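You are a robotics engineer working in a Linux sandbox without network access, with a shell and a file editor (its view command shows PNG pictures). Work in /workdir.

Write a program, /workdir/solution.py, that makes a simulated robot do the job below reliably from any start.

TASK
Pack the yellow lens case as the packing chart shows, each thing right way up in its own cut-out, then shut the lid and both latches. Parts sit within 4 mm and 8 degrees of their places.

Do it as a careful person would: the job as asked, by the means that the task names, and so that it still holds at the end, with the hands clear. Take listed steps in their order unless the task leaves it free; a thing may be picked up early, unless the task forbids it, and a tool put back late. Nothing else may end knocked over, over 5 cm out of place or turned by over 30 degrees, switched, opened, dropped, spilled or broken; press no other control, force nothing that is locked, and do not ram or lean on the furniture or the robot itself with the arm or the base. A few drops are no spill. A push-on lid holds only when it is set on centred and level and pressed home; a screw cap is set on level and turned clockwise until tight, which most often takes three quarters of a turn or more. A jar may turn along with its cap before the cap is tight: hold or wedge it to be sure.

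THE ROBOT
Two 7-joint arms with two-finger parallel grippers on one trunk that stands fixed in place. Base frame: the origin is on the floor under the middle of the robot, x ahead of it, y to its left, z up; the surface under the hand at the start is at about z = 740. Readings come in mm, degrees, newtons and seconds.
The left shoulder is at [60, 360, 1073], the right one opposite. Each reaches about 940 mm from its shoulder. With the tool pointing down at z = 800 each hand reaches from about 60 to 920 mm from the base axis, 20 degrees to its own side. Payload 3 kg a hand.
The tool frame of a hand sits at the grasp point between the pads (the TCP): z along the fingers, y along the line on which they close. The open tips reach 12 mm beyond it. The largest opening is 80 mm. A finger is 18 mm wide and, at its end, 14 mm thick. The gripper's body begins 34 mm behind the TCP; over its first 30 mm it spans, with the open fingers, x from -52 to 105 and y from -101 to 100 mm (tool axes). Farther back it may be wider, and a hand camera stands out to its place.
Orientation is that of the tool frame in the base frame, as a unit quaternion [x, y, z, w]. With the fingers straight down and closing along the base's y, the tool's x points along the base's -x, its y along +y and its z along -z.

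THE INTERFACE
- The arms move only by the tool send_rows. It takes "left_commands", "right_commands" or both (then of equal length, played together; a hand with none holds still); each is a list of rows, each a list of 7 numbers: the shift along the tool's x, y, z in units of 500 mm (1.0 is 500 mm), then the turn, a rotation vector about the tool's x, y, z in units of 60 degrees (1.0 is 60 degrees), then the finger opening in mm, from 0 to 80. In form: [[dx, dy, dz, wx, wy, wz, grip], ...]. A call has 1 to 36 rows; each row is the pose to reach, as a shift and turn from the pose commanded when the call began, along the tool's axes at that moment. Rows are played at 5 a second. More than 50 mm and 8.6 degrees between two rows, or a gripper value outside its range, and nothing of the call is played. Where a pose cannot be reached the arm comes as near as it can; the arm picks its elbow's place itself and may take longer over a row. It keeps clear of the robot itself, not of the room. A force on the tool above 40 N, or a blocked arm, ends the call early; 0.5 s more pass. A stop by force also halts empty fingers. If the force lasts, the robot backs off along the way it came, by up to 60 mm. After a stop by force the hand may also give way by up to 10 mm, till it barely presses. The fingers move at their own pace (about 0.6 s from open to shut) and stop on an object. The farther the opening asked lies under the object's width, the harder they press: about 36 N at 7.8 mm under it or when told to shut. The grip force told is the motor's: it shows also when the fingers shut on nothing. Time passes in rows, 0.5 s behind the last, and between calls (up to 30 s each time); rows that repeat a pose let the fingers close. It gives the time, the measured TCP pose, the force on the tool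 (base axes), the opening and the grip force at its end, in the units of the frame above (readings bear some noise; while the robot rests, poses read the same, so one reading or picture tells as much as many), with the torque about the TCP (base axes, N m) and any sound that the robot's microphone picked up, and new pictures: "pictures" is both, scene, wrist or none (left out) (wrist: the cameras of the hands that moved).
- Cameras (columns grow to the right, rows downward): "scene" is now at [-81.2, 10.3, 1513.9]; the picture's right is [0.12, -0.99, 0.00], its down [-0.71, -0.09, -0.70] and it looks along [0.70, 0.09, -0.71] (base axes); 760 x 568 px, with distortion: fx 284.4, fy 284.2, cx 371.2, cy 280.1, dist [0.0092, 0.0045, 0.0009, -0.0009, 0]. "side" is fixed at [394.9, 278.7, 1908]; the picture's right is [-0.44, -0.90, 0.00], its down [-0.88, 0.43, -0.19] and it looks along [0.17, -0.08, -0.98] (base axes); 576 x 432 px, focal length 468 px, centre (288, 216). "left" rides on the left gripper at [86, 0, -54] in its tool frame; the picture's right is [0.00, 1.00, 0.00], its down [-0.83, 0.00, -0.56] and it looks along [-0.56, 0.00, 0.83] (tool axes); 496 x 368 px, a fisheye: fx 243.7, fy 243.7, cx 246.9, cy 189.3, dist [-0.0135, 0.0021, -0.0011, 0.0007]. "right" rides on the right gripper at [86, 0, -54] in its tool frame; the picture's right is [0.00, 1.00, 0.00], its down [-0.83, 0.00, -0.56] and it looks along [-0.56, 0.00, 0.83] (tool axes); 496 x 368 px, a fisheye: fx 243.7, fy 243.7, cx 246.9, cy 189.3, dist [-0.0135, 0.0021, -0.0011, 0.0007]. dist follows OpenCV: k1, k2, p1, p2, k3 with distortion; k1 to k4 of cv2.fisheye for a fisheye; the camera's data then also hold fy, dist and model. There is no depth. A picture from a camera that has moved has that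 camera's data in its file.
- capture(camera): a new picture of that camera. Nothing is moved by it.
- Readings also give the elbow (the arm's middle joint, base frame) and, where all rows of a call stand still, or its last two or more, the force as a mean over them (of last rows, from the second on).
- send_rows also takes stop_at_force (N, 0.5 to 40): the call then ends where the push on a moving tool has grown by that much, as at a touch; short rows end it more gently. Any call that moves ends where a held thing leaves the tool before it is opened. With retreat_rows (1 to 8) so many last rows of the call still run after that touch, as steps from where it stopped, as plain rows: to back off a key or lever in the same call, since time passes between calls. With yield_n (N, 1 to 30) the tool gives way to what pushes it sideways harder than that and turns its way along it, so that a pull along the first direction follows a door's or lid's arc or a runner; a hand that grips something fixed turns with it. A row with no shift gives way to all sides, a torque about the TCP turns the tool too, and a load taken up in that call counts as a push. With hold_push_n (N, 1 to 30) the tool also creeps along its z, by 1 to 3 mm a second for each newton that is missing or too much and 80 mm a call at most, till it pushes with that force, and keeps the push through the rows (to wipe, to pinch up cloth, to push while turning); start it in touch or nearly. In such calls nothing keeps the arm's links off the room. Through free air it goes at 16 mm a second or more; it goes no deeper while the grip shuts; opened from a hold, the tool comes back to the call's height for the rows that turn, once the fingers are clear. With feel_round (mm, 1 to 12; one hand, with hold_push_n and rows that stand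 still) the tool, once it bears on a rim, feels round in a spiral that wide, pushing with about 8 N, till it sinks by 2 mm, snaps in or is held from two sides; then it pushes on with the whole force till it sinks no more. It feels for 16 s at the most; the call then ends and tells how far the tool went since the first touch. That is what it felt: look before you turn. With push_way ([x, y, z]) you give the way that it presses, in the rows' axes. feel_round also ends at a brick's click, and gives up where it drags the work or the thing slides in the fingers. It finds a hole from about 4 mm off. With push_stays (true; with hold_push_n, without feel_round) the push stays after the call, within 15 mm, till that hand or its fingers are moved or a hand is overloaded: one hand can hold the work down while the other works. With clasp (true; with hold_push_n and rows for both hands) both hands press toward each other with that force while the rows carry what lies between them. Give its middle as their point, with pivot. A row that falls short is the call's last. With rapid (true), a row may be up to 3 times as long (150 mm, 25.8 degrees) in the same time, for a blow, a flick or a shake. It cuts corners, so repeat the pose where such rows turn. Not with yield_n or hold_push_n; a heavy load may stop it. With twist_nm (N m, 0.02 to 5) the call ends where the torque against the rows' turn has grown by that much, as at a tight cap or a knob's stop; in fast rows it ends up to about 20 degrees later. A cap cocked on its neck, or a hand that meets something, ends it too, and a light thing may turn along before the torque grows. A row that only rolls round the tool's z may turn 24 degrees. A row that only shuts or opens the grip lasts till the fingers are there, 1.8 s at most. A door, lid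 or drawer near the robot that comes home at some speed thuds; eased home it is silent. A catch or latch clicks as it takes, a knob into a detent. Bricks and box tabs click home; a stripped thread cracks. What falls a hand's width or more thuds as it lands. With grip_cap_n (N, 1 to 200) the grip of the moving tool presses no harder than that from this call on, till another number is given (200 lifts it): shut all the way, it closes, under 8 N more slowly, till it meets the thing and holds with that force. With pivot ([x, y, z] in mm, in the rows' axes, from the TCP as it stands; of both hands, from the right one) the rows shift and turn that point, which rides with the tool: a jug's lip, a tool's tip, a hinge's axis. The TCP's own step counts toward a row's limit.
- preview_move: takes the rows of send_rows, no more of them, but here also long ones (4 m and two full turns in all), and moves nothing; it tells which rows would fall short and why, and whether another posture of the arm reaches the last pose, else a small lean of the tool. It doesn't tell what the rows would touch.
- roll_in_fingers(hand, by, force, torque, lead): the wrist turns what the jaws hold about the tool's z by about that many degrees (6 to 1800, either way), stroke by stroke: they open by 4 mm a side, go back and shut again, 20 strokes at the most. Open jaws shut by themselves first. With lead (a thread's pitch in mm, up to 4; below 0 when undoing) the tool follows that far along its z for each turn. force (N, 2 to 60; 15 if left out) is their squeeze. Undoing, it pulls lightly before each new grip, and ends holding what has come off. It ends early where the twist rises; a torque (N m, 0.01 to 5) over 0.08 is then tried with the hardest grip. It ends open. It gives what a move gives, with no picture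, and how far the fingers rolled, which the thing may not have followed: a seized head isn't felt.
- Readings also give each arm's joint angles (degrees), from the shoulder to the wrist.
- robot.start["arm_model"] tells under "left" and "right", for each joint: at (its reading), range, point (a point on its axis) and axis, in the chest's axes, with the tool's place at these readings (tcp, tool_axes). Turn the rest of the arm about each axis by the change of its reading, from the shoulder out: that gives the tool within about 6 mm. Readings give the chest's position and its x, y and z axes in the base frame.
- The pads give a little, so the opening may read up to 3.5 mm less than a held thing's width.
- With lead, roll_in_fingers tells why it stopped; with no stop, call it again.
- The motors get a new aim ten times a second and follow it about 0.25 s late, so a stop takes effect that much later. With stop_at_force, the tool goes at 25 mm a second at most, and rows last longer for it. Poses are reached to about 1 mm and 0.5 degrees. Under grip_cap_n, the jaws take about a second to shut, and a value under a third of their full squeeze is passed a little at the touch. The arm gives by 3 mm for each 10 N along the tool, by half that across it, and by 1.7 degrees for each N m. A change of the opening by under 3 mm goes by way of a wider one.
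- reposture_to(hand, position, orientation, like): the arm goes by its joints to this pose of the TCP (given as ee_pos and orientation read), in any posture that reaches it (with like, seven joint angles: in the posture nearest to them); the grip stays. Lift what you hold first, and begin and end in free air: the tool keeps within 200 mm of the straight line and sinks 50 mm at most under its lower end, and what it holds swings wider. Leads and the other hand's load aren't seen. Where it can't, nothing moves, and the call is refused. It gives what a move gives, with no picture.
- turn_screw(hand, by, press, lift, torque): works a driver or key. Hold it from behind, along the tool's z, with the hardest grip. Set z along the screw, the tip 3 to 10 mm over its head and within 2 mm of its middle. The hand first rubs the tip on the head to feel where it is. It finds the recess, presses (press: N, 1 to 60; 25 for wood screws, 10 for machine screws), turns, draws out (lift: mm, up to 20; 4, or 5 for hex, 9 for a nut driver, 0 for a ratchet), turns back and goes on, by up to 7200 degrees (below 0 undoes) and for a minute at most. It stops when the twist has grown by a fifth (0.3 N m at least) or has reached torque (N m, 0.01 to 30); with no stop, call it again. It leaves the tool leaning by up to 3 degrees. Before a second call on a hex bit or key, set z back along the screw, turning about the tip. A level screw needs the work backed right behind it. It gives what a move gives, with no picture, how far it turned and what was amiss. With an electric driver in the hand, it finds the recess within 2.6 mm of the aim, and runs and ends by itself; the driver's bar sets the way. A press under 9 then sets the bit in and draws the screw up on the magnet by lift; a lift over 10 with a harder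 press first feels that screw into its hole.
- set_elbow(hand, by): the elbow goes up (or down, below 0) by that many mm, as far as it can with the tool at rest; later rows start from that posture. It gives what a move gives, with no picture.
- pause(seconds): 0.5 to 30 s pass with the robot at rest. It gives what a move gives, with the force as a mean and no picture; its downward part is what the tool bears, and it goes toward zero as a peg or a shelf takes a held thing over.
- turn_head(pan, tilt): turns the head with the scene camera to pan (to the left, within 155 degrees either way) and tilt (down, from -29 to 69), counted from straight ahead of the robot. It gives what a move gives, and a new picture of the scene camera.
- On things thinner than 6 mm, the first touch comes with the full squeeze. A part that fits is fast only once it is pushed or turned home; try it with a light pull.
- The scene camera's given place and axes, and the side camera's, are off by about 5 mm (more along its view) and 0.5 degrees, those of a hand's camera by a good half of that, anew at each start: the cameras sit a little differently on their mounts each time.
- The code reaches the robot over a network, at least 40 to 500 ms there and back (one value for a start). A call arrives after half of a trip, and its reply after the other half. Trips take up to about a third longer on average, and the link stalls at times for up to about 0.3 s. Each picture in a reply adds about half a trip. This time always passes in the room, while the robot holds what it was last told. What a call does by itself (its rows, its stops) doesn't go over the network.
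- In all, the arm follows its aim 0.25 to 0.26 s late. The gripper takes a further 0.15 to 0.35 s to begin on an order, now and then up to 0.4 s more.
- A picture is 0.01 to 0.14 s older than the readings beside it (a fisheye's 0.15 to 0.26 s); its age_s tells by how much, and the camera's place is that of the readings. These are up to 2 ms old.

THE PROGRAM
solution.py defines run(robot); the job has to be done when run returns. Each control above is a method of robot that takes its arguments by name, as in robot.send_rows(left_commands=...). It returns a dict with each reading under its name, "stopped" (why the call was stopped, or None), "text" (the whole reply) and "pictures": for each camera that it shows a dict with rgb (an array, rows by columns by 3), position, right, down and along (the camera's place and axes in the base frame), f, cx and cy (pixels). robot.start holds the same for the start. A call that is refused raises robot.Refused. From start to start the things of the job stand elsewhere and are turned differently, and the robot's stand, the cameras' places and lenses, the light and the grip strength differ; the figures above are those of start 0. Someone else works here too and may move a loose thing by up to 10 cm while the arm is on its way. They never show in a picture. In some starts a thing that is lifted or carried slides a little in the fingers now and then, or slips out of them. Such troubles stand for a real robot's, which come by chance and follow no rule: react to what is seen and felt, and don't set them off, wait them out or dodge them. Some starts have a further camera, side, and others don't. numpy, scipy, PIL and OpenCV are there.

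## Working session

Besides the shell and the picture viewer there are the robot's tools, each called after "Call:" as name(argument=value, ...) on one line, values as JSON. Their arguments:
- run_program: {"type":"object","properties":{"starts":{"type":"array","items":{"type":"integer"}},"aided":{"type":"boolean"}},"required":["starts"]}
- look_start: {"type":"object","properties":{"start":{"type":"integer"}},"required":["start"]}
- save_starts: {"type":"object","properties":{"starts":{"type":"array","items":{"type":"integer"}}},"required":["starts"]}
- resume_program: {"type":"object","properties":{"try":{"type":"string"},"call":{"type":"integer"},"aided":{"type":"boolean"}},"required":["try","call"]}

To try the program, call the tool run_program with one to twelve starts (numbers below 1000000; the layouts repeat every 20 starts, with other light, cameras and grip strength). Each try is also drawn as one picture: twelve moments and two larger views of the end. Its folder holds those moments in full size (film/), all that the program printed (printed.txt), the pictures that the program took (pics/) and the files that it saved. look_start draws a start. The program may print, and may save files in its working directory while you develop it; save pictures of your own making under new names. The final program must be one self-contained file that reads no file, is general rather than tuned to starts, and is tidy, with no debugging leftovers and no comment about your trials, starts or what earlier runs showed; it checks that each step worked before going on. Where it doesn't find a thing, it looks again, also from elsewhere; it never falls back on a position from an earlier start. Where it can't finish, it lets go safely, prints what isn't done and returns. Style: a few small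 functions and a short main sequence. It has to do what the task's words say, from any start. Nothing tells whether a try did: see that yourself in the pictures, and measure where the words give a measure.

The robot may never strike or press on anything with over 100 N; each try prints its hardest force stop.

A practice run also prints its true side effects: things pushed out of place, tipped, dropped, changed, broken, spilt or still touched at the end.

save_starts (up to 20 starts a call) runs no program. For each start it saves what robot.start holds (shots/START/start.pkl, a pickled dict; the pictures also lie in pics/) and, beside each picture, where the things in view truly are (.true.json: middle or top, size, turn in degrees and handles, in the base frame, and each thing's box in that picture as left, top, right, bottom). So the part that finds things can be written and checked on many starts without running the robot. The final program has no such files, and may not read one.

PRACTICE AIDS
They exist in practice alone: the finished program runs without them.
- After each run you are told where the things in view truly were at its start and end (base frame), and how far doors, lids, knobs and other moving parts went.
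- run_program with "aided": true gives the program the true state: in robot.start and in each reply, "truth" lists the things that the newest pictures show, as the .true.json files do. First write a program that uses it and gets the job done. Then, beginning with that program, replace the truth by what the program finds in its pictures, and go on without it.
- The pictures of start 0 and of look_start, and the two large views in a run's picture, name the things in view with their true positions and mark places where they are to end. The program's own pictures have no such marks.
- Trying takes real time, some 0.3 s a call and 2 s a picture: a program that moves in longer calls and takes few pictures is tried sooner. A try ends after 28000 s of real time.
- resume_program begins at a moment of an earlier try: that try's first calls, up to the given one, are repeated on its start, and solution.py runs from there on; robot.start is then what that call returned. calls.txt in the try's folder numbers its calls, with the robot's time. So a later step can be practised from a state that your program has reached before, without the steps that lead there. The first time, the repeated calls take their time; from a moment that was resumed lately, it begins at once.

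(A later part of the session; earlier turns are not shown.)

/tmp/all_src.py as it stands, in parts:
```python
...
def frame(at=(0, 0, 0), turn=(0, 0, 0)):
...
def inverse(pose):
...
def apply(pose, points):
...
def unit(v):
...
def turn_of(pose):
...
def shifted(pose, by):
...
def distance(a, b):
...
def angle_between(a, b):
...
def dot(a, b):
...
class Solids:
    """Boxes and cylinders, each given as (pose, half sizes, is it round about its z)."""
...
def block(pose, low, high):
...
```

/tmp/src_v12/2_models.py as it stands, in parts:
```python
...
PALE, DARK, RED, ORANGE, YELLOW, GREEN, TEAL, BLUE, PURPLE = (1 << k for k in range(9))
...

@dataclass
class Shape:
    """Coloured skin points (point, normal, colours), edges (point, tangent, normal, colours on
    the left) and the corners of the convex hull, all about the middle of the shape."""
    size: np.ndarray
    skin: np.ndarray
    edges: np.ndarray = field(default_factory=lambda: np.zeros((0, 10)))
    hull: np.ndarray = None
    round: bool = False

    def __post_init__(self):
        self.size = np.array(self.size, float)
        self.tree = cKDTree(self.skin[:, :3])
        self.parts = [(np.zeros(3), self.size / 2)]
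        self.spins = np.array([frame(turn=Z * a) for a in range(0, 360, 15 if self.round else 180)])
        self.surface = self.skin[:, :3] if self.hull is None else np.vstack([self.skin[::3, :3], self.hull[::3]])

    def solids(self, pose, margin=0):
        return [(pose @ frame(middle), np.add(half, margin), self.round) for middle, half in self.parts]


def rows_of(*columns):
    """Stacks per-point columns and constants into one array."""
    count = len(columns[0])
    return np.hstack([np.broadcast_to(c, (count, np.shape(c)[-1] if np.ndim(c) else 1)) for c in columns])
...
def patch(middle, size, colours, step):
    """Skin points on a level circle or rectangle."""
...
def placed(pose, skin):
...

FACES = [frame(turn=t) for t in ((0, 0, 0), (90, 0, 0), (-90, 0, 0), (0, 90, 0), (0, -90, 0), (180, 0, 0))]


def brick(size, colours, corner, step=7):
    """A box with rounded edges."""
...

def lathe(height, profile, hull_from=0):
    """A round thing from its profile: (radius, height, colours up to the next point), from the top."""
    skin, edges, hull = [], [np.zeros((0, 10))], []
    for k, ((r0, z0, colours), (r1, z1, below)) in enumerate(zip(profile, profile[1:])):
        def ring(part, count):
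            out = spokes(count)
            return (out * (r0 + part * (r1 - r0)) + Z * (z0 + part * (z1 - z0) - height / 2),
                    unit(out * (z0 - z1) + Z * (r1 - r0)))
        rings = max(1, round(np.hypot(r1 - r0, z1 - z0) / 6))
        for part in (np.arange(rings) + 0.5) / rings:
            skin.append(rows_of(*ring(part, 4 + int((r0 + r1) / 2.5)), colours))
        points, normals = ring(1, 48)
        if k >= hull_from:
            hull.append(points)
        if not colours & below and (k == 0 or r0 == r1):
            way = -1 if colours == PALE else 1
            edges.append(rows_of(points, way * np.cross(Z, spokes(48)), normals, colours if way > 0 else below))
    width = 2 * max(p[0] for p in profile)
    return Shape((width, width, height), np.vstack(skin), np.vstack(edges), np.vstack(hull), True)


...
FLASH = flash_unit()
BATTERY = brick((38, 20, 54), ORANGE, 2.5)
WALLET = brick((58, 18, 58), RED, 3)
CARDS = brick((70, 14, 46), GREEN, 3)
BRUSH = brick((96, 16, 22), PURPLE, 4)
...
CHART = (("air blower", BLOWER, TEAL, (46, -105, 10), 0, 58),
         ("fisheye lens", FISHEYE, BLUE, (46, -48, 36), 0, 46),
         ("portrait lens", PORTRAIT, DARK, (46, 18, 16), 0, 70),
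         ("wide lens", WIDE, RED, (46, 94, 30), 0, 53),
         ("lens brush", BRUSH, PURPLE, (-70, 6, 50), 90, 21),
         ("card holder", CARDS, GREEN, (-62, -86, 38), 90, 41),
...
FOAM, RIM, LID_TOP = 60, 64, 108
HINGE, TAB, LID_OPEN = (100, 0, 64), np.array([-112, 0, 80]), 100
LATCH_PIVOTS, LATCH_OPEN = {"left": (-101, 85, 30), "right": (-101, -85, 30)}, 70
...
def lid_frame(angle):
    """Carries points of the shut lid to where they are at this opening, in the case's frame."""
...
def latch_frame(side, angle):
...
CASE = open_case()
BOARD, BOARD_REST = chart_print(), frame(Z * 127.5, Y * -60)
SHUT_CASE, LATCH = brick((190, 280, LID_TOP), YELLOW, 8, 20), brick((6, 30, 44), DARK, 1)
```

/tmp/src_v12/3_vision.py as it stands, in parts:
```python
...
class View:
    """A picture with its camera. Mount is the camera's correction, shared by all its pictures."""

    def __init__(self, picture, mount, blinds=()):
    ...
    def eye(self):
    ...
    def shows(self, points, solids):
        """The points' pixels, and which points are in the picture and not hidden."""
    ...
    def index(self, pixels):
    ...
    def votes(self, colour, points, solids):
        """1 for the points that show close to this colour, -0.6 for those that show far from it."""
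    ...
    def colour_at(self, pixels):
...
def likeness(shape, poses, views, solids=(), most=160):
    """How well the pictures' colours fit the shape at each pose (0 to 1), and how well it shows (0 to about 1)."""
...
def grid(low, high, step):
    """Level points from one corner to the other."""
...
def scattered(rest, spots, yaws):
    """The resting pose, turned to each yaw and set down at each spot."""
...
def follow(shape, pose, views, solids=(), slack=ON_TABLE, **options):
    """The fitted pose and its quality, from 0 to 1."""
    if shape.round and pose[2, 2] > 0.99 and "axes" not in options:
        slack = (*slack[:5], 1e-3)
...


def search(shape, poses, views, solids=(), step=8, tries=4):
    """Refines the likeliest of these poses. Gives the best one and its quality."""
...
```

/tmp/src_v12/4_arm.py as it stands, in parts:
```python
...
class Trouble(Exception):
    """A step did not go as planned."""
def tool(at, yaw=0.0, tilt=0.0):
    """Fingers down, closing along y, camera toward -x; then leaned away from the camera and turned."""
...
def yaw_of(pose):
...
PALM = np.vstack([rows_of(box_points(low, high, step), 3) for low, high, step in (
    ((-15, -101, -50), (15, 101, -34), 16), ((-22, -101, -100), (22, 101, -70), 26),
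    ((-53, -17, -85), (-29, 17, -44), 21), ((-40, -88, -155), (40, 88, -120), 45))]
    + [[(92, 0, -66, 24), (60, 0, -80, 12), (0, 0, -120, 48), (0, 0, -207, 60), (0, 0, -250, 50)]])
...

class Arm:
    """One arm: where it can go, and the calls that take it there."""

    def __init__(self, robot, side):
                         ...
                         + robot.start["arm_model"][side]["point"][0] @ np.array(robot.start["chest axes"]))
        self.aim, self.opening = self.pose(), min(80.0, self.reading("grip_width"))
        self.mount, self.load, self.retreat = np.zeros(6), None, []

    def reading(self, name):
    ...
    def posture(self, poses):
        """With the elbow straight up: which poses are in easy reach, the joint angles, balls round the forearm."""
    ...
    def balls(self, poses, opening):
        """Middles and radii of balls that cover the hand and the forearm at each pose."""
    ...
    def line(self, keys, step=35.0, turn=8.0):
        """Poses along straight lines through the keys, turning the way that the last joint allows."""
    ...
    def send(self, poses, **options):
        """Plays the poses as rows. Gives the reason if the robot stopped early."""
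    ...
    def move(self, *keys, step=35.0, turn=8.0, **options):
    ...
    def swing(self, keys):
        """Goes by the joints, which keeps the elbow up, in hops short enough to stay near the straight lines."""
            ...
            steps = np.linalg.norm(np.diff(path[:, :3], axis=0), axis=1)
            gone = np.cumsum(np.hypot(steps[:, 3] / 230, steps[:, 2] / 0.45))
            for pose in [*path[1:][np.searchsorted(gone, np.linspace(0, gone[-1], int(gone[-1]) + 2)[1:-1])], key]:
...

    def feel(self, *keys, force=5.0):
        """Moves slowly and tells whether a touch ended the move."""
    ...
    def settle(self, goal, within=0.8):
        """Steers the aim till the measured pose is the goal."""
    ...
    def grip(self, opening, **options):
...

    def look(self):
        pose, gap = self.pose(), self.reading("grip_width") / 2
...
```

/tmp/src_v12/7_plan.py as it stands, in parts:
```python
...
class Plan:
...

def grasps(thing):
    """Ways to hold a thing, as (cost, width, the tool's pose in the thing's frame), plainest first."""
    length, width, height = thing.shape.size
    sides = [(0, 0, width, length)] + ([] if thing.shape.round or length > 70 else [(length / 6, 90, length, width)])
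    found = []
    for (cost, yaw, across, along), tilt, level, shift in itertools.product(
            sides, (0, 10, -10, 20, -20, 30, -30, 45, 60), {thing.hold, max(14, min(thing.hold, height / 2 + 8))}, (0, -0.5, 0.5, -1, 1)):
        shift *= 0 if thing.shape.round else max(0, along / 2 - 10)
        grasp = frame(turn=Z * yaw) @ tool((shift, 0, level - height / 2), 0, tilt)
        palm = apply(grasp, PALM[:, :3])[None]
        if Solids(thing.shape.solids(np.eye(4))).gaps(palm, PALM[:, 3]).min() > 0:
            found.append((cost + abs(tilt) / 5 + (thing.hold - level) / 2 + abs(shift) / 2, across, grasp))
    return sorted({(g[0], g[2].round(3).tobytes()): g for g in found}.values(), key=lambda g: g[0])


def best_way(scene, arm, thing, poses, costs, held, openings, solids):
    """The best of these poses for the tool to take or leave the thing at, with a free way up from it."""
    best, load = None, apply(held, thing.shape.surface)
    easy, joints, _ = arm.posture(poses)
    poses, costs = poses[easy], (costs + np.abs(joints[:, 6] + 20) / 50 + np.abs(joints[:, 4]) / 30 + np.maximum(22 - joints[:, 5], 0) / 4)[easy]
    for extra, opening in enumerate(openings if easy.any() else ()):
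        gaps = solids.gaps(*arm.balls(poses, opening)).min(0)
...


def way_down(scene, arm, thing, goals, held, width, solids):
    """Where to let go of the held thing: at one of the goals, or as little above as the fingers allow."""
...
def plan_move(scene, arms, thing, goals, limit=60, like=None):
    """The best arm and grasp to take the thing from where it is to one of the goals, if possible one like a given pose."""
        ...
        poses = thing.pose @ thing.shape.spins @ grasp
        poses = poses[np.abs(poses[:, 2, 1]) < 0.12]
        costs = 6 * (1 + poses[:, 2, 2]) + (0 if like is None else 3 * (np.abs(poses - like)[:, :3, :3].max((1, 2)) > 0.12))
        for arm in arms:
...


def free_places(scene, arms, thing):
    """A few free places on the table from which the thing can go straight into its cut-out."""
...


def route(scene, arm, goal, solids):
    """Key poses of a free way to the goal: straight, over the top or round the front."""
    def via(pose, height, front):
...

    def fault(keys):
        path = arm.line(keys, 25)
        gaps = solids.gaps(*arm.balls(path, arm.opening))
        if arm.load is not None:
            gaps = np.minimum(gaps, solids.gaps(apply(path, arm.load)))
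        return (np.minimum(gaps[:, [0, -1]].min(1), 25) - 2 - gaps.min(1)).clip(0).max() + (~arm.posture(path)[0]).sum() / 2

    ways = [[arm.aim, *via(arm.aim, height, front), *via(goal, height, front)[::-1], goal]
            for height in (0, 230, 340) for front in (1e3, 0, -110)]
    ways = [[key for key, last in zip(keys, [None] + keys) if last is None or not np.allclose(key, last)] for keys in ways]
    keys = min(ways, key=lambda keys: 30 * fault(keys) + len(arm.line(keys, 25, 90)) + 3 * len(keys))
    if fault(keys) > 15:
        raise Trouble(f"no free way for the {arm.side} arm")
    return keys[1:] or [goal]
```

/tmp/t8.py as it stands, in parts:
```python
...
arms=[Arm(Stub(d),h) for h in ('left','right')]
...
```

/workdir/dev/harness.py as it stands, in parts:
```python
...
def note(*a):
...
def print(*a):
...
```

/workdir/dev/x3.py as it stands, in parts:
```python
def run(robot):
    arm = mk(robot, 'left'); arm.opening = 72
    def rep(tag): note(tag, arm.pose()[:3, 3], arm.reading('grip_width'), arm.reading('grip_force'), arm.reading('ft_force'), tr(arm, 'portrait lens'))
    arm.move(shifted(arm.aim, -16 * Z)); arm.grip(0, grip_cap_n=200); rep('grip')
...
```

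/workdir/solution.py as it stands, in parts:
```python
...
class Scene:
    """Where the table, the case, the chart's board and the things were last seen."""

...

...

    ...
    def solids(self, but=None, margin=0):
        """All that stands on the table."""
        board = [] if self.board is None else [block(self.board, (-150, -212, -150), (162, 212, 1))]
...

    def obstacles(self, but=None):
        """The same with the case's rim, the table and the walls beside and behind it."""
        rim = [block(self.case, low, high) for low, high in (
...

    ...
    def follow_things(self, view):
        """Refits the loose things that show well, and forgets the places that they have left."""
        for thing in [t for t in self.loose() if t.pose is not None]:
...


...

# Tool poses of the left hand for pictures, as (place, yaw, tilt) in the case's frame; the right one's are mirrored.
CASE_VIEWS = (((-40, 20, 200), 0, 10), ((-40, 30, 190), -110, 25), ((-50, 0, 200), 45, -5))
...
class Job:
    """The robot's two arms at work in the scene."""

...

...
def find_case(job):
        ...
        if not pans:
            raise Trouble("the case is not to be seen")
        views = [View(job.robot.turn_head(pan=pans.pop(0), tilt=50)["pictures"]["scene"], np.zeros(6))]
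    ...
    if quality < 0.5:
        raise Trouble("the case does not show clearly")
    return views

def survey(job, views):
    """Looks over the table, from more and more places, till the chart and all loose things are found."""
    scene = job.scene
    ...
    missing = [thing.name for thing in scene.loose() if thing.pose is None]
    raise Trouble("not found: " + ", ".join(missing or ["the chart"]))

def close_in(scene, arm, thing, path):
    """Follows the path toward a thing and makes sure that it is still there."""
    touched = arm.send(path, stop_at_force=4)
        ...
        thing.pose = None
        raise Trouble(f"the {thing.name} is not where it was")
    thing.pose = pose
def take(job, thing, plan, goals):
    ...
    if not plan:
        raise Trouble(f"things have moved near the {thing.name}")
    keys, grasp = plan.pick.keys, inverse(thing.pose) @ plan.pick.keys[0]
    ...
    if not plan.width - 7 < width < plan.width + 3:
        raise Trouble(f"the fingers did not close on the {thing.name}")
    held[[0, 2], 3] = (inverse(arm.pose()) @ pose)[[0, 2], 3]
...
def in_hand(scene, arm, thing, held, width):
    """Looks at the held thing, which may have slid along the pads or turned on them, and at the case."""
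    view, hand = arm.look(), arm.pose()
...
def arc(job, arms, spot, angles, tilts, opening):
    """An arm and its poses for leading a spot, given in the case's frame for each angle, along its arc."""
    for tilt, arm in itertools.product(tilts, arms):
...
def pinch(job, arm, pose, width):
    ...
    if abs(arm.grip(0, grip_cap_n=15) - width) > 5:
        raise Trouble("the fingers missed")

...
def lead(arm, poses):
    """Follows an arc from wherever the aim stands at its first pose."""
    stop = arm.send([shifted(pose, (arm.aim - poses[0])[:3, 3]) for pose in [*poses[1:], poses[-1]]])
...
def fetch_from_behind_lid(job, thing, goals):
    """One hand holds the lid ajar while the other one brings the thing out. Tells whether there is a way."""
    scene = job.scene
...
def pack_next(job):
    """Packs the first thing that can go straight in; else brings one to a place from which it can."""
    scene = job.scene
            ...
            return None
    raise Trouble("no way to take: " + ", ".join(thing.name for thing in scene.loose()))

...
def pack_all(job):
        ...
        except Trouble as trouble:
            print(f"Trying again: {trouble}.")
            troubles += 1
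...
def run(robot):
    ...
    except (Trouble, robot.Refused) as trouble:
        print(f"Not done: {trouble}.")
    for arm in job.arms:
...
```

```bash
cd /workdir; python3 - <<'EOF'
import re
def sub(f,a,b,n=1):
    s=open(f).read(); assert s.count(a)>=1,(f,a); open(f,'w').write(s.replace(a,b) if n==0 else s.replace(a,b,n))
m='src/2_models.py'
sub(m,'''    round: bool = False

''','''    round: bool = False
    lettering: np.ndarray = None

''')
sub(m,'''    def solids(self, pose, margin=0):
        return [(pose @ frame(middle), np.add(half, margin), self.round) for middle, half in self.parts]
''','''    def solids(self, pose, margin=0):
        return [(pose @ frame(middle), np.add(half, margin), self.round) for middle, half in self.parts]

    def resting(self, face):
        """The pose on level ground with this face's turn."""
        return frame(Z * np.abs(face[2, :3]) @ self.size / 2 * Z) @ face
'''.replace('frame(Z * np.abs(face[2, :3]) @ self.size / 2 * Z)','frame(Z * (np.abs(face[2, :3]) @ self.size) / 2)'))
sub(m,'''FACES = [frame(turn=t) for t in ((0, 0, 0), (90, 0, 0), (-90, 0, 0), (0, 90, 0), (0, -90, 0), (180, 0, 0))]
''','''FACES = [frame(turn=t) for t in ((0, 0, 0), (0, 90, 0), (0, 180, 0), (90, 0, 0), (0, -90, 0), (-90, 0, 0))]
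UPRIGHT, ON_EDGE, UPSIDE_DOWN, FLAT = FACES[:4]
''')
sub(m,'''def lathe(height''','''def lettered(shape, height, size):
    """Adds pale lettering to both broad faces, this high above the middle."""
    front = placed(frame(Z * height) @ FLAT, patch(Z * shape.size[1] / 2, size, PALE, 1.5))
    shape.lettering = np.vstack([placed(spin, front) for spin in shape.spins])
    return shape


def lathe(height''')
sub(m,'''BATTERY = brick((38, 20, 54), ORANGE, 2.5)
WALLET = brick((58, 18, 58), RED, 3)
CARDS = brick((70, 14, 46), GREEN, 3)''','''BATTERY = lettered(brick((38, 20, 54), ORANGE, 2.5), 10, (26, 9))
WALLET = lettered(brick((58, 18, 58), RED, 3), 12, (44, 8))
CARDS = lettered(brick((70, 14, 46), GREEN, 3), 10, (40, 9))''')

a='src/4_arm.py'
sub(a,'''class Arm:
    """One arm''','''@dataclass
class Load:
    """A thing in the fingers, its pose in the tool's frame and its width between the pads."""
    thing: "Thing"
    held: np.ndarray
    width: float

    def points(self):
        return apply(self.held, self.thing.shape.surface)


class Arm:
    """One arm''')
sub(a,"steps[:, 3] / 230, steps[:, 2] / 0.45","steps[:, 3] / 160, steps[:, 2] / 0.4")
sub(a,'''    def look(self):''','''    def holds(self):
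        return self.load is not None and self.reading("grip_width") > self.load.width - 8

    def look(self):''')
EOF
cat > src/5_scene.py <<'EOF'
# ------------------------------------------------------------------------------------- scene

TABLE_HEIGHT, TABLE_LOW, TABLE_HIGH = 740, (-215, -600, -100), (490, 600, 0)
LOOSE = (8, 8, 8, 12, 12, 12)


@dataclass(eq=False)
class Thing:
    """A row of the chart and what is known of that thing. Once it has strayed, it may lie any way up."""
    name: str
    shape: Shape
    colour: int
    floor: tuple
    turn: float
    hold: float
    pose: np.ndarray = None
    packed: bool = False
    strayed: bool = False
    setbacks: int = 0

    def lose(self):
        self.pose, self.packed, self.strayed = None, False, True


class Scene:
    """Where the table, the case, the chart's board and the things were last seen."""

    def __init__(self):
        self.table = self.case = self.board = None
        self.lid, self.latched, self.holder = LID_OPEN, set(), []
        self.things = [Thing(*row) for row in CHART]

    def seat(self, thing):
        return self.case @ frame(thing.floor + Z * thing.shape.size[2] / 2, Z * thing.turn)

    def loose(self):
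        return [thing for thing in self.things if not thing.packed]

    def missing(self):
        return [thing for thing in self.loose() if thing.pose is None]

    def lid_solids(self):
        lid = self.case @ lid_frame(self.lid)
        return [block(lid, (-95, -140, RIM), (95, 140, LID_TOP)), block(lid, (-116, -30, 74), (-95, 30, 86))]

    def latch_solids(self):
        return [block(self.case @ latch_frame(side, 0 if side in self.latched else LATCH_OPEN), (-6, -18, -8), (8, 18, 62))
                for side in LATCH_PIVOTS]

    def thing_solids(self, but=None, margin=0):
        poses = [(t, self.seat(t) if t.packed else t.pose) for t in self.things if t is not but]
        return [solid for thing, pose in poses if pose is not None for solid in thing.shape.solids(pose, margin)]

    def solids(self, but=None):
        """All that stands on the table."""
        board = [] if self.board is None else [block(self.board, (-150, -212, -150), (162, 212, 1))]
        return [block(self.case, (-95, -140, 0), (95, 140, FOAM)), block(self.case, (95, -112, 52), (107, 112, 72)),
                *self.lid_solids(), *self.latch_solids(), *board, *self.thing_solids(but)]

    def obstacles(self, but=None):
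        """The same with the case's rim, the table and the walls beside and behind it."""
        rim = [block(self.case, low, high) for low, high in (
            ((-95, -140, 0), (-89, 140, RIM)), ((89, -140, 0), (95, 140, RIM)),
            ((-95, -140, 0), (95, -134, RIM)), ((-95, 134, 0), (95, 140, RIM)))]
        room = [block(self.table, (-400, -900, -100), TABLE_HIGH), block(self.table, (-600, 605, 0), (900, 900, 900)),
                block(self.table, (505, -900, 0), (900, 900, 900))]
        return Solids(self.solids(but) + rim + room + self.holder)

    def height(self, pose):
        return pose[2, 3] - self.case[2, 3]

    def at_height(self, pose, height):
        return shifted(pose, Z * (height - self.height(pose)))

    def find_case(self, views):
        """Searches for the open case, near its last place if it has one. Tells whether it was found."""
        spots = grid((300, -400, TABLE_HEIGHT), (900, 400), 20) if self.case is None else self.case[:3, 3] + grid(
            (-120, -120, 0), (120, 120), 15)
        pose, quality = search(CASE, scattered(UPRIGHT, spots, range(-40, 41, 10)), views, step=16, tries=3)
        if quality > 0.35:
            self.case = pose
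        return quality > 0.35

    def follow_case(self, views, extra=()):
        """Refits the open case, which slides easily. Tells whether it was seen."""
        solids = [*self.thing_solids(margin=3), *self.lid_solids(), *extra]
        pose, quality = follow(CASE, self.case, views, solids, (5, 5, 1e-3, 1e-3, 1e-3, 2), reaches=(5, 2, 1))
        note("case", quality, (pose - self.case)[:3, 3], turn_of(pose))
        if quality > 0.5 and (distance(pose, self.case) > 1.5 or abs(yaw_of(pose) - yaw_of(self.case)) > 0.7):
            self.case = pose
        return quality > 0.5

    def find_board(self, views):
        poses = scattered(BOARD_REST, apply(self.table, grid((150, -450, 0), (450, 450), 15)), range(-20, 21, 10))
        pose, quality = search(BOARD, poses, views, self.solids(), step=12)
        self.board = pose if quality > 0.3 else None

    def is_seated(self, thing, views):
        seat = self.seat(thing)
        pose, quality = follow(thing.shape, seat, views, self.solids(thing), (2, 2, 6, 2, 2, 3), reaches=(6, 3, 1))
        note("seated", thing.name, quality, (pose - seat)[:3, 3], turn_of(inverse(seat) @ pose))
        return quality > 0.45 and distance(pose, seat) < 7 and angle_between(pose, seat) < 7

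    def candidates(self, thing, views, face, near):
        """Poses with that face's turn, on the table or on the foam, wherever the thing's colour shows."""
        rest, solids = thing.shape.resting(face), self.solids(thing)
        spots = apply(self.table, grid((*TABLE_LOW[:2], 0), TABLE_HIGH, 8))
        if thing.strayed:
            spots = np.vstack([spots, *[apply(self.case, grid((-96, -144, FOAM + up), (96, 144), 8)) for up in (-30, -15, 0, 15, 30)]])
        if near is not None:
            spots = spots[np.linalg.norm(spots[:, :2] - near[:2, 3], axis=1) < 50]
        spots = spots[sum(view.votes(thing.colour, spots + rest[:3, 3], solids) for view in views) > 0]
        spots = spots[Solids(solids).gaps((spots + rest[:3, 3])[:, None]).min(0) > thing.shape.size[1] / 2 - 6]
        turns = 360 if abs(face[2, 2]) < 0.5 else 1 if thing.shape.round else 180
        return scattered(rest, spots, range(0, turns, 15))

    def find(self, thing, views, near=None):
        """Searches for a thing, everywhere or near a pose."""
        solids, found = self.solids(thing), []
        for face in FACES[:1 if not thing.strayed else 3 if thing.shape.round else 4]:
            pose, quality = search(thing.shape, self.candidates(thing, views, face, near), views, solids)
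            if thing.strayed and pose is not None:
                free = follow(thing.shape, pose, views, solids, LOOSE, axes=np.eye(3))
                if free[1] > quality + 0.1 or self.height(pose) > thing.shape.resting(face)[2, 3] + 5:
                    pose, quality = free
            found.append((quality, pose))
        quality, pose = max(found, key=lambda pair: pair[0])
        note("find", thing.name, quality, None if pose is None else (pose - self.case)[:3, 3], None if pose is None else pose[:3, 2], np.round([f[0] for f in found], 2).tolist())
        thing.pose = pose if quality > 0.45 else None

    def find_missing(self, views):
        """Searches for the missing things, twice as they hide one another. Tells whether all are known now."""
        for thing in 2 * sorted(self.missing(), key=lambda t: (t.colour == DARK, -t.shape.size[1])):
            if thing.pose is None:
                self.find(thing, views)
        return not self.missing()

    def follow_things(self, view):
        """Refits the loose things that show well, and forgets the places that they have left."""
        for thing in [t for t in self.loose() if t.pose is not None]:
            solids = self.solids(thing)
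            (score,), (seen,) = likeness(thing.shape, thing.pose[None], [view], solids)
            if seen > 0.12:
                pose, quality = follow(thing.shape, thing.pose, [view], solids)
                note("follow", thing.name, score, seen, quality, (pose - thing.pose)[:3, 3])
                thing.pose = pose if quality > 0.55 else thing.pose if score > 0.55 else None


EOF
python3 - <<'EOF'
def sub(f,a,b):
    s=open(f).read(); assert s.count(a)==1,(f,a); open(f,'w').write(s.replace(a,b))
v='/workdir/src/3_vision.py'
sub(v,"if shape.round and pose[2, 2] > 0.99 and","if shape.round and abs(pose[2, 2]) > 0.99 and")
s=open(v).read().rstrip('\n')+'''


def read_top(shape, pose, views, solids):
    """Of the poses that have the same outline, the one whose lettering lies where the pictures are palest."""
    def paleness(pose):
        marks, seen = placed(pose, shape.lettering), [np.zeros(1)]
        for view in views:
            pixels, shown = view.shows(marks[:, :3], solids)
            colours = view.colour_at(pixels[shown & (dot(unit(view.eye() - marks[:, :3]), marks[:, 3:6])[:, 0] > 0.25)])
            seen.append(colours.min(1) / (colours.max(1) + 1e-3))
        return np.concatenate(seen).mean()

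    if shape.lettering is None:
        return pose
    note("top", np.round([paleness(pose @ frame(turn=Y * turn)) for turn in range(0, 360, 90)], 2).tolist())
    return max((pose @ frame(turn=Y * turn) for turn in range(0, 360, 90 if shape.size[0] == shape.size[2] else 180)), key=paleness)


'''
open(v,'w').write(s)
p='/workdir/src/7_plan.py'
s=open(p).read()
a=s.index('def grasps(thing):'); b=s.index('def best_way(')
s=s[:a]+'''def grasps(thing):
    """Ways to hold a thing, as (cost, width, the tool's pose in the thing's frame), plainest first.
    After a setback the order is stirred, so that the same grasp is not tried again and again."""
    length, width, height = thing.shape.size
    sides = [(0, 0, width, length)] + ([] if thing.shape.round or length > 70 else [(length / 6, 90, length, width)])
    body, stir = Solids(thing.shape.solids(np.eye(4))), np.random.default_rng(thing.setbacks)
    upright, middle, found = thing.pose[2, 2] > 0.9, max(14, min(thing.hold, height / 2 + 8)), {}
    if upright:
        tilts, levels = (0, 10, -10, 20, -20, 30, -30, 45, 60), (thing.hold, middle)
    else:
        tilts, levels = (30, 45, -45, 60, -60, 75, 90, 120, 135, 150, 180), (middle, thing.hold - 3, height - middle, 12)
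    for (cost, yaw, across, along), tilt, level, shift in itertools.product(sides, tilts, levels, (0, -0.5, 0.5, -1, 1)):
        shift *= 0 if thing.shape.round else max(along / 2 - 10, 0 if upright else 17 - along / 2)
        grasp = frame(turn=Z * yaw) @ tool((shift, 0, level - height / 2), 0, tilt)
        if body.gaps(apply(grasp, PALM[:, :3])[None], PALM[:, 3]).min() > 0:
            cost += (abs(tilt) / 5 + abs(level - levels[0]) / 2 + abs(shift) / 2) / (1 if upright else 4)
            found[yaw, tilt, level, shift] = cost + stir.uniform(0, min(12, 5 * thing.setbacks)), across, grasp
    return sorted(found.values(), key=lambda option: option[0])


'''+s[b:]
s=s.replace("poses = poses[np.abs(poses[:, 2, 1]) < 0.12]\n        costs = 6 * (1 + poses[:, 2, 2]) +","poses = poses[(np.abs(poses[:, 2, 1]) < 0.5) & (poses[:, 2, 2] < -0.3)]\n        costs = 6 * (1 + poses[:, 2, 2]) + 60 * np.abs(poses[:, 2, 1]) +")
a=s.index('def free_places('); b=s.index('def route(')
s=s[:a]+'''def free_places(scene, arms, thing, face, goals, near):
    """A few free places on the table, with that face's turn, from which the thing can go straight to one of the goals."""
    spots = apply(scene.table, grid((-140, -400, 0), (60, 400), 40))
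    room = Solids(scene.solids(thing)).gaps((spots + 55 * Z)[:, None] + np.array([0 * Z, -30 * Z])).min(0)
    costs = np.linalg.norm(spots - (near + scene.case)[:3, 3] / 2, axis=1) / 4 - np.minimum(room, 130)
    yaws = range(0, 360 if face is not UPRIGHT else 1 if thing.shape.round else 180, 45)
    places, stood = [], thing.pose
    for spot in spots[np.argsort(costs)[:12]]:
        for pose in scattered(thing.shape.resting(face), [spot], yaws):
            thing.pose = pose
            places += [pose] if plan_move(scene, arms, thing, goals, 25 if face is UPRIGHT else 45) else []
        if len(places) >= 6:
            break
    thing.pose = stood
    return places


'''+s[b:]
a=s.index('    def fault(keys):')
s=s[:a]+'''    def fault(keys):
        path = arm.line(keys, 25)
        gaps = solids.gaps(*arm.balls(path, arm.reading("grip_width")))
        if arm.load:
            gaps = np.minimum(gaps, solids.gaps(apply(path, arm.load.points())))
        ends, least = gaps[:, [0, -1]].min(1) - 2, gaps.min(1)
        return ((np.minimum(ends, 23) - least).clip(0).max() + 10 * (np.minimum(ends, 2) - least).clip(0).max()
                + (~arm.posture(path)[0]).sum() / 2)

    ways = [[arm.aim, *via(arm.aim, height, front), *via(goal, height, front)[::-1], goal]
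            for height in (0, 230, 340) for front in (1e3, 0, -110)]
    ways = [[key for key, last in zip(keys, [None] + keys) if last is None or not np.allclose(key, last)] for keys in ways]
    keys = min(ways, key=lambda keys: 30 * fault(keys) + len(arm.line(keys, 25, 90)) + 3 * len(keys))
    if fault(keys) > 20:
        raise Trouble(f"no free way for the {arm.side} arm")
    return keys[1:] or [goal]


'''
open(p,'w').write(s)
EOF
cat > src/8_steps.py <<'EOF'
# ----------------------------------------------------------------------------------- looking

# Tool poses of the left hand for pictures, as (place, yaw, tilt) in the case's frame; the right one's are mirrored.
CASE_VIEWS = (((-40, 20, 200), 0, 10), ((-40, 30, 190), -110, 25), ((-50, 0, 200), 45, -5))
TABLE_VIEWS = ((((-20, 320, 310), 0, 15), ((160, 220, 320), -120, 0)),
               (((-90, 60, 260), 0, 25), ((110, 400, 320), -60, 20)),
               (((260, 130, 330), -90, 15), ((-110, 330, 220), 30, 20)))
FRONT_VIEW = ((-130, 0, 200), 0, 0)


class Job:
    """The robot's two arms at work in the scene."""

    def __init__(self, robot):
        self.robot, self.scene = robot, Scene()
        self.arms = [Arm(robot, "left"), Arm(robot, "right")]
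        self.busy = set(self.arms)

    def other(self, arm):
        return self.arms[arm is self.arms[0]]

    def handiest(self):
        return sorted(self.arms, key=lambda arm: arm not in self.busy)

    def nearest(self, pose):
        return self.arms[int((pose - self.scene.table)[1, 3] < 0)]

    def park(self, arm):
        if arm in self.busy:
            rest = tool((arm.shoulder[0] + 360, self.scene.table[1, 3] + arm.sign * 420, self.scene.table[2, 3] + 330))
            arm.swing(route(self.scene, arm, rest, self.scene.obstacles()))
            self.busy.discard(arm)

    def travel(self, arm, goal):
        if not self.scene.holder:
            self.park(self.other(arm))
        self.busy.add(arm)
        arm.swing(route(self.scene, arm, goal, self.scene.obstacles()))

    def look_from(self, arm, poses):
        """A picture from the first of these poses that is free and in reach, as a list of one or none."""
        poses = np.array(poses)
        poses = poses[arm.posture(poses)[0] & (self.scene.obstacles().gaps(*arm.balls(poses, 80)).min(0) > 8)]
        if not len(poses):
            return []
        self.travel(arm, poses[0])
        return [arm.look()]

    def tour(self, arm, stops):
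        """Pictures from these stops, or from as near to them as the arm comes."""
        views = []
        for (x, y, z), yaw, tilt in stops:
            pose = self.scene.case @ tool((x, arm.sign * y, z), arm.sign * yaw, tilt)
            outward = unit((pose[:3, 3] - arm.shoulder) * (1, 1, 0))
            views += self.look_from(arm, [shifted(pose, outward * by + Z * up) for up in (0, 80)
                                          for by in sorted(range(-200, 201, 20), key=abs)])
        return views

    def look_round(self, pose):
        """Close pictures of a spot from several sides."""
        arm, views = self.nearest(pose), []
        for yaw in (70, 0, -70, -140):
            views += self.look_from(arm, [tool(pose[:3, 3], arm.sign * (yaw + turn), tilt) @ frame(-Z * back) for back in (140, 200, 280)
                                          for turn in (0, 25, -25) for tilt in (0, -15, 15, -30, 30)])
        return views


def find_case(job):
    """Finds the case roughly, then from close by, which also corrects the hand cameras' mounts. Gives the pictures."""
    scene = job.scene
    views = [View(picture, np.zeros(6)) for picture in job.robot.start["pictures"].values()]
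    pans = [0, 25, -25]
    while not scene.find_case(views):
        if not pans:
            raise Trouble("the case is not to be seen")
        views = [View(job.robot.turn_head(pan=pans.pop(0), tilt=50)["pictures"]["scene"], np.zeros(6))]
    scene.table = scene.case
    for arm in job.arms:
        arm.move(scene.at_height(arm.aim, max(340, scene.height(arm.aim))))
    for _ in range(3):
        views = [view for arm in job.handiest() for view in job.tour(arm, CASE_VIEWS)]
        for arm in job.arms:
            arm.mount[:] = 0
        scene.find_case(views)
        pose, quality = follow(CASE, scene.case, views, slack=(10, 10, 0.2, 1e-3, 1e-3, 5), reaches=(8, 4, 2, 1, 1), calibrate=True)
        note("case", quality, pose[:3, 3], turn_of(pose), [arm.mount for arm in job.arms])
        if quality > 0.6:
            scene.table = scene.case = pose
            return views
    raise Trouble("the case does not show clearly")


def check_case(job):
    """Looks at the open case from close by and finds it anew if it has been moved. Gives the pictures."""
    views = job.tour(job.handiest()[0], CASE_VIEWS)
    if not job.scene.follow_case(views) and not (job.scene.find_case(views) and job.scene.follow_case(views)):
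        raise Trouble("the case does not show clearly")
    return views


def survey(job, views):
    """Looks over the table, from more and more places, till the chart and all loose things are found."""
    scene = job.scene
    for stops in TABLE_VIEWS:
        views = views + [view for arm in job.handiest() for view in job.tour(arm, stops)]
        if scene.board is None:
            scene.find_board(views)
        if scene.find_missing(views) and scene.board is not None:
            return
    for thing in scene.missing():
        thing.lose()
    if not scene.find_missing(views):
        raise Trouble("not found: " + ", ".join(thing.name for thing in scene.missing()))


def examine(job, thing):
    """Finds out from close by just how a strayed thing lies."""
    scene, near = job.scene, thing.pose
    views = job.look_round(near)
    if distance(near, scene.seat(thing)) < 40 and scene.is_seated(thing, views):
        thing.pose = read_top(thing.shape, scene.seat(thing), views, scene.solids(thing))
        thing.packed = angle_between(thing.pose, scene.seat(thing)) < 45
    else:
        scene.find(thing, views, near)
        if thing.pose is None:
            raise Trouble(f"the {thing.name} does not show clearly")
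        thing.pose = read_top(thing.shape, thing.pose, views, scene.solids(thing))
    thing.strayed = False


def locate(job):
    """Finds the things whose place is not known."""
    scene, arm = job.scene, job.handiest()[0]
    views = [arm.look()]
    if any(thing.strayed for thing in scene.missing()):
        views += job.look_round(scene.at_height(arm.aim, FOAM)) + check_case(job)
        for thing in scene.missing():
            thing.pose = scene.seat(thing) if thing.strayed and scene.is_seated(thing, views) else None
    if not scene.find_missing(views):
        survey(job, views)
    for thing in scene.loose():
        if thing.strayed:
            examine(job, thing)


# ----------------------------------------------------------------------------------- packing

def close_in(scene, arm, thing, path):
    """Follows the path toward a thing and makes sure that it is still there."""
    touched = arm.send(path, stop_at_force=4)
    pose, quality = follow(thing.shape, thing.pose, [arm.look()], scene.solids(thing), (4, 4, 1e-3, 1e-3, 1e-3, 5), reaches=(4, 2, 1))
    note("near", thing.name, quality, (pose - thing.pose)[:3, 3], bool(touched))
    if touched or quality < 0.35 or distance(pose, thing.pose) > 5:
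        thing.pose, thing.strayed = None, bool(touched) or thing.pose[2, 2] < 0.99 or scene.height(thing.pose) > 45
        raise Trouble(f"the {thing.name} is not where it was")
    thing.pose = pose


def take(job, thing, plan, goals):
    """Grips the thing and lifts it. Gives the way down that suits the grasp."""
    scene, arm = job.scene, plan.arm
    job.travel(arm, plan.pick.keys[-1])
    scene.follow_things(arm.look())
    plan = not scene.missing() and plan_move(scene, [arm], thing, goals, plan.cost + 15, plan.pick.keys[0])
    if not plan:
        raise Trouble(f"things have moved near the {thing.name}")
    keys, grasp = plan.pick.keys, inverse(thing.pose) @ plan.pick.keys[0]
    if angle_between(arm.aim, keys[-1]) > 8 or distance(arm.aim, keys[-1]) > 8:
        job.travel(arm, keys[-1])
    arm.opening, arm.retreat = plan.pick.opening, keys[1:]
    path = arm.line([arm.aim, *keys[::-1]], 4, 2)[1:]
    close_in(scene, arm, thing, path[:-10])
    close_in(scene, arm, thing, thing.pose @ grasp @ inverse(keys[0]) @ path[-10:])
    arm.settle(thing.pose @ grasp, 1.5)
    width = arm.grip(0, grip_cap_n=30)
    note("width", width, plan.width)
    if not plan.width - 7 < width < plan.width + 3:
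        thing.lose()
        raise Trouble(f"the fingers did not close on the {thing.name}")
    arm.load = Load(thing, inverse(grasp), plan.width)
    arm.load.held[[0, 2], 3] = (inverse(arm.pose()) @ thing.pose)[[0, 2], 3]
    thing.pose = None
    arm.move(*keys[1:], step=20)
    arm.retreat = []
    return plan.place


def check_load(scene, arm):
    """Looks at the held thing, which may have slid along the pads or turned on them, and at the case."""
    load, view, hand = arm.load, arm.look(), arm.pose()
    if not arm.holds():
        raise Trouble(f"the {load.thing.name} has slipped out")
    shape, pose = load.thing.shape, hand @ load.held
    sunk = follow(shape, pose, [view], (), (0.5, 0.5, 8, 0.5, 0.5, 0.5), axes=np.eye(3))
    turned = follow(shape, pose, [view], (), (8, 0.5, 8, 1, 15, 1), axes=hand[:3, :3])
    seen, quality = turned if sunk[1] < min(0.55, turned[1] - 0.15) else sunk
    note("held", load.thing.name, quality, (seen - pose)[:3, 3], turn_of(seen @ inverse(pose)), sunk[1], turned[1])
    if quality > 0.4 and (distance(seen, pose) > 2.5 or angle_between(seen, pose) > 2.5):
        load.held = inverse(hand) @ seen
    scene.follow_case([view], shape.solids(hand @ load.held, 2))


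def lower(scene, arm, way, places):
    """Lowers the held thing into its cut-out or onto one of the places. Tells whether it came to rest there."""
    load, keys, brim = arm.load, way.keys, 0 if places else FOAM

    def foot(pose):
        return apply(pose, load.points())[:, 2].min() - scene.case[2, 3]

    arm.feel(*keys[-2:0:-1], shifted(keys[0], Z * (brim + 14 - foot(keys[0]))))
    enough = 6 if places else min(foot(keys[0]) + 3, FOAM - 2)
    check_load(scene, arm)
    goals = np.array(places or [scene.seat(load.thing)])[:, None] @ load.thing.shape.spins @ inverse(load.held)
    goal = min(goals.reshape(-1, 4, 4), key=lambda pose: distance(pose, arm.aim) + angle_between(pose, arm.aim))
    above = shifted(goal, Z * (brim + 4 - foot(goal)))
    arm.move(above)
    arm.settle(above)
    arm.feel(shifted(arm.aim, (goal - above)[:3, 3] - Z), force=4)
    note("in", foot(arm.pose()), foot(goal), enough, bool(arm.reply["stopped"]))
    if not places and arm.holds() and foot(arm.pose()) > enough:
        arm.send([arm.aim] * 2, hold_push_n=6, feel_round=4, push_way=(-arm.aim[2, :3]).tolist())
        note("felt", foot(arm.pose()), (arm.pose() - goal)[:2, 3])
    load.thing.pose = goal @ load.held
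    return arm.holds() and foot(arm.pose()) < enough


def put(job, arm, way, places=None):
    """Carries the held thing to its cut-out or to one of the places, lets go of it there and checks how it stands."""
    scene, thing = job.scene, arm.load.thing
    job.travel(arm, way.keys[-1])
    arm.retreat = way.keys[-1:]
    rests = lower(scene, arm, way, places)
    pose, thing.pose = thing.pose, None
    if not rests:
        raise Trouble(f"the {thing.name} did not come to rest in its place")
    arm.grip(way.opening)
    arm.load, thing.strayed = None, True
    arm.move(*[shifted(arm.aim, (key - way.keys[0])[:3, 3]) for key in way.keys[1:]], step=20)
    arm.retreat = []
    view = arm.look()
    if places:
        pose, quality = follow(thing.shape, pose, [view], scene.solids(thing))
        note("stands", quality)
        thing.pose, thing.strayed = (pose, False) if quality > 0.55 else (None, True)
    else:
        scene.follow_case([view], thing.shape.solids(scene.seat(thing), 3))
        thing.packed = scene.is_seated(thing, [view])
        thing.strayed = not thing.packed


def carry(job, thing, plan, places=None):
    note("plan", thing.name, plan, bool(places))
    try:
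        put(job, plan.arm, take(job, thing, plan, places or [job.scene.seat(thing)]), places)
    except Trouble:
        thing.setbacks += 1
        raise


def deliver(job, arm):
    """Goes on with a thing that is still in the hand: into its cut-out if that may yet work, else onto the table."""
    scene, load = job.scene, arm.load
    thing, solids = load.thing, scene.obstacles()
    thing.setbacks += 1
    check_load(scene, arm)
    way = thing.setbacks % 3 and way_down(scene, arm, thing, [scene.seat(thing)], load.held, load.width, solids)
    if way:
        return put(job, arm, way)
    places = free_places(scene, job.arms, thing, UPRIGHT, [scene.seat(thing)], arm.aim)
    way = places and way_down(scene, arm, thing, places, load.held, load.width, solids)
    return put(job, arm, way, places) if way else set_down(scene, arm)


def set_down(scene, arm):
    """Lowers the held thing onto whatever is under it and lets go."""
    start = arm.aim
    arm.feel(scene.at_height(start, 0))
    arm.grip(min(80, arm.load.width + 12))
    arm.load.thing.lose()
    arm.load = None
    arm.move(start, step=20)


def fetch_from_behind_lid(job, thing, places):
    """One hand holds the lid ajar while the other one brings the thing out. Tells whether there is a way."""
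    scene, first = job.scene, job.nearest(thing.pose)
    for (angle, limit), worker in itertools.product(((40, 15), (26, 20), (14, 60)), (first, job.other(first))):
        holder, poses = arc(job, [job.other(worker)], tab_at, range(LID_OPEN, angle - 1, -2), HOLDING_TILTS)
        if holder:
            scene.lid, scene.holder = angle, holder.solids(poses[-1])
            plan = plan_move(scene, [worker], thing, places, limit)
            scene.lid, scene.holder = LID_OPEN, []
            if plan:
                break
    else:
        return False
    pinch(job, holder, poses[0], TAB_WIDTH)
    try:
        lead(holder, poses)
        scene.lid, scene.holder = angle, holder.solids(poses[-1])
        carry(job, thing, plan, places)
    finally:
        back_off(worker)
        job.park(worker)
        scene.lid, scene.holder = LID_OPEN, []
        lead(holder, poses[np.argmin([distance(pose, holder.aim) for pose in poses])::-1])
        let_go(holder, 80)
    return True


def pack_next(job):
    """Packs the first thing that can go straight in; else brings one to a place from which it can."""
    scene = job.scene
    things = sorted(scene.loose(), key=lambda thing: (scene.height(thing.pose) < 45, thing.setbacks // 3))
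    for limit, thing in itertools.product((30, 50), things):
        plan = plan_move(scene, job.arms, thing, [scene.seat(thing)], limit)
        if plan:
            return carry(job, thing, plan)
    for thing in things:
        places = [scene.seat(thing)]
        for face in (UPRIGHT, ON_EDGE)[:1 if thing.pose[2, 2] > 0.9 else 2]:
            places = places and free_places(scene, job.arms, thing, face, places, thing.pose)
            plan = places and plan_move(scene, job.arms, thing, places)
            if plan:
                return carry(job, thing, plan, places)
            if places and fetch_from_behind_lid(job, thing, places):
                return None
    for thing in things:
        thing.lose()
    raise Trouble("no way to take: " + ", ".join(thing.name for thing in things))


def pack(job):
    """Takes the next step in packing. Tells whether all things have been seen in their cut-outs."""
    scene = job.scene
    carriers = [arm for arm in job.arms if arm.load]
    if carriers:
        deliver(job, carriers[0])
    elif scene.missing() or any(thing.strayed for thing in scene.loose()):
        locate(job)
    elif scene.loose():
        pack_next(job)
    else:
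        views = check_case(job)
        for thing in scene.things:
            if not scene.is_seated(thing, views):
                thing.lose()
        return not scene.loose()
    return False


# --------------------------------------------------------------------------- lid and latches

# The tool's tilts at the two ends of an arc, best first.
CLOSING_TILTS = ((-20, 0), (-20, 10), (-10, 10), (-30, 0), (-30, -10), (-40, -10))
HOLDING_TILTS = ((-20, -30), (-20, -20), (-30, -30), (-20, -10), *CLOSING_TILTS)
LATCH_TILTS = ((-20, -10), (-10, -10), (-10, -4))
TAB_WIDTH, LATCH_WIDTH = 60, 32


def tab_at(angle):
    return apply(lid_frame(angle), TAB)


def arc(job, arms, spot, angles, tilts):
    """An arm and its poses for leading a spot, given in the case's frame for each angle, along its arc."""
    for ends, arm in itertools.product(tilts, arms):
        poses = np.array([job.scene.case @ tool(spot(angle), 0, tilt) for angle, tilt in zip(angles, np.linspace(*ends, len(angles)))])
        if arm.posture(np.array([*poses, poses[0] @ frame(-40 * Z), poses[-1] @ frame(-40 * Z)]))[0].all():
            return arm, poses
    return None, None


def pinch(job, arm, pose, width):
    """Takes a part of the case lightly between the pads, on which it can then turn."""
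    if arm is None:
        raise Trouble("the case is out of reach")
    job.travel(arm, pose @ frame(-40 * Z))
    arm.grip(min(80, width + 24))
    arm.retreat = [arm.aim]
    if arm.feel(pose):
        raise Trouble("the hand touched the case")
    arm.settle(pose, 1.2)
    if abs(arm.grip(0, grip_cap_n=15) - width) > 5:
        raise Trouble("the fingers missed")


def lead(arm, poses):
    """Follows an arc from wherever the aim stands at its first pose."""
    stop = arm.send([shifted(pose, (arm.aim - poses[0])[:3, 3]) for pose in [*poses[1:], poses[-1]]])
    arm.retreat = [arm.aim @ frame(-40 * Z)]
    note("lead", stop, arm.reading("ft_force"), arm.reading("grip_width"))
    if stop:
        raise Trouble(f"the {arm.side} arm stopped: {stop}")


def let_go(arm, opening):
    arm.grip(opening)
    arm.move(*arm.retreat, step=15)
    arm.retreat = []


def check_front(job):
    """Looks at the case's front, and notes whether the lid is down and which latches are up."""
    scene, middle = job.scene, frame(Z * LID_TOP / 2)
    views = job.tour(job.handiest()[0], [FRONT_VIEW])
    pose, quality = follow(SHUT_CASE, scene.case @ middle, views, slack=(10, 10, 1e-3, 1e-3, 1e-3, 5))
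    note("shut", quality, (pose - scene.case)[:3, 3], turn_of(pose))
    return quality > 0.4


def shut_lid(job):
    """Leads the lid down by its tab. Tells whether it is seen shut."""
    scene = job.scene
    arm, poses = arc(job, job.handiest(), tab_at, [*range(LID_OPEN, 5, -2), *range(5, -1, -1)], CLOSING_TILTS)
    pinch(job, arm, poses[0], TAB_WIDTH)
    lead(arm, poses)
    scene.lid = 0
    let_go(arm, 80)
    check_front(job)
    return True


def shut_latch(job):
    """Leads an open latch up till it takes. Tells whether both are seen shut."""
    scene = job.scene
    side = min(set(LATCH_PIVOTS) - scene.latched)
    arm, poses = arc(job, job.handiest(), lambda angle: apply(latch_frame(side, angle), np.array([-6, 0, 52])),
                     range(LATCH_OPEN, 1, -4), LATCH_TILTS)
    arm.heard = ""
    pinch(job, arm, poses[0], LATCH_WIDTH)
    arm.look()
    lead(arm, poses)
    arm.look()
    let_go(arm, 44)
    note("latch", side, arm.side, "click" in arm.heard)
    scene.latched.add(side)
    check_front(job)
    return len(scene.latched) == 2


# -------------------------------------------------------------------------------------- main

def back_off(arm):
    """Ends a step that went wrong: draws the hand back, with the thing in it if it still has one."""
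    if arm.load and not arm.holds():
        arm.load.thing.lose()
        arm.load = None
    if arm.opening == 0 and not arm.load:
        arm.grip(min(80, arm.reading("grip_width") + 12))
    if arm.retreat:
        arm.send(arm.line([arm.aim, *arm.retreat], 15)[1:])
    arm.retreat = []


def repeat(job, step, setbacks):
    """Repeats a step till it tells that its work is done, and puts up with so many setbacks."""
    for _ in range(60):
        try:
            if step(job):
                return
        except (Trouble, job.robot.Refused) as trouble:
            for arm in job.arms:
                back_off(arm)
            setbacks -= 1
            if setbacks < 0:
                raise
            print(f"Trying again: {trouble}.")
    raise Trouble("too many steps")


def clear_hands(job):
    for arm in job.handiest():
        if arm.load:
            set_down(job.scene, arm)
        job.park(arm)
    return True


def run(robot):
    job = Job(robot)
    try:
        survey(job, find_case(job))
        repeat(job, pack, 8)
        repeat(job, shut_lid, 2)
        repeat(job, shut_latch, 4)
    except (Trouble, robot.Refused) as trouble:
        print(f"Not done: {trouble}.")
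    repeat(job, clear_hands, 2)
EOF
python3 dev/build.py dev; python3 /tmp/t8.py 0 1 2 3 4 5 6 7 8 9 | grep -E "==|NONE|unknown" | tr '\n' ' ' & python3 /tmp/t8.py 10 11 12 13 14 15 16 17 18 19 | grep -E "==|NONE|unknown" | tr '\n' ' '; wait
```

```text
1527 lines
== 0 [662.4  98.2] False == 1 [562.4 -51.8] True == 2 [512.4 -51.8] True == 3 [512.4  98.2] True    wide lens [ 169.6 -125.2] NONE 0.1s == 4 [512.4 -51.8] True == 5 [562.4  98.2] False    battery [167.6 143.8] NONE 0.3s == 6 [562.4  48.2] True == 7 [662.4  -1.8] False == 8 [612.4  -1.8] True    card holder [ 289.6 -255.2] NONE 0.1s == 9 [662.4  48.2] False == 10 [662.4  98.2] False == 11 [562.4 -51.8] True == 12 [462.4  98.2] True == 13 [612.4  48.2] False    wide lens [ 162.6 -113.2] NONE 0.1s == 14 [462.4  48.2] True == 15 [612.4 -51.8] False    wide lens [ 179.6 -147.2] NONE 0.1s == 16 [512.4  48.2] False == 17 [462.4  98.2] True    filter wallet [158.6 119.8] NONE 0.4s == 18 [562.4 148.2] False    filter wallet [187.6 165.8] NONE 0.3s == 19 [612.4  48.2] True    lens brush [159.6 100.8] NONE 0.2s    card holder [ 161.6 -143.2] NONE 0.3s 
```

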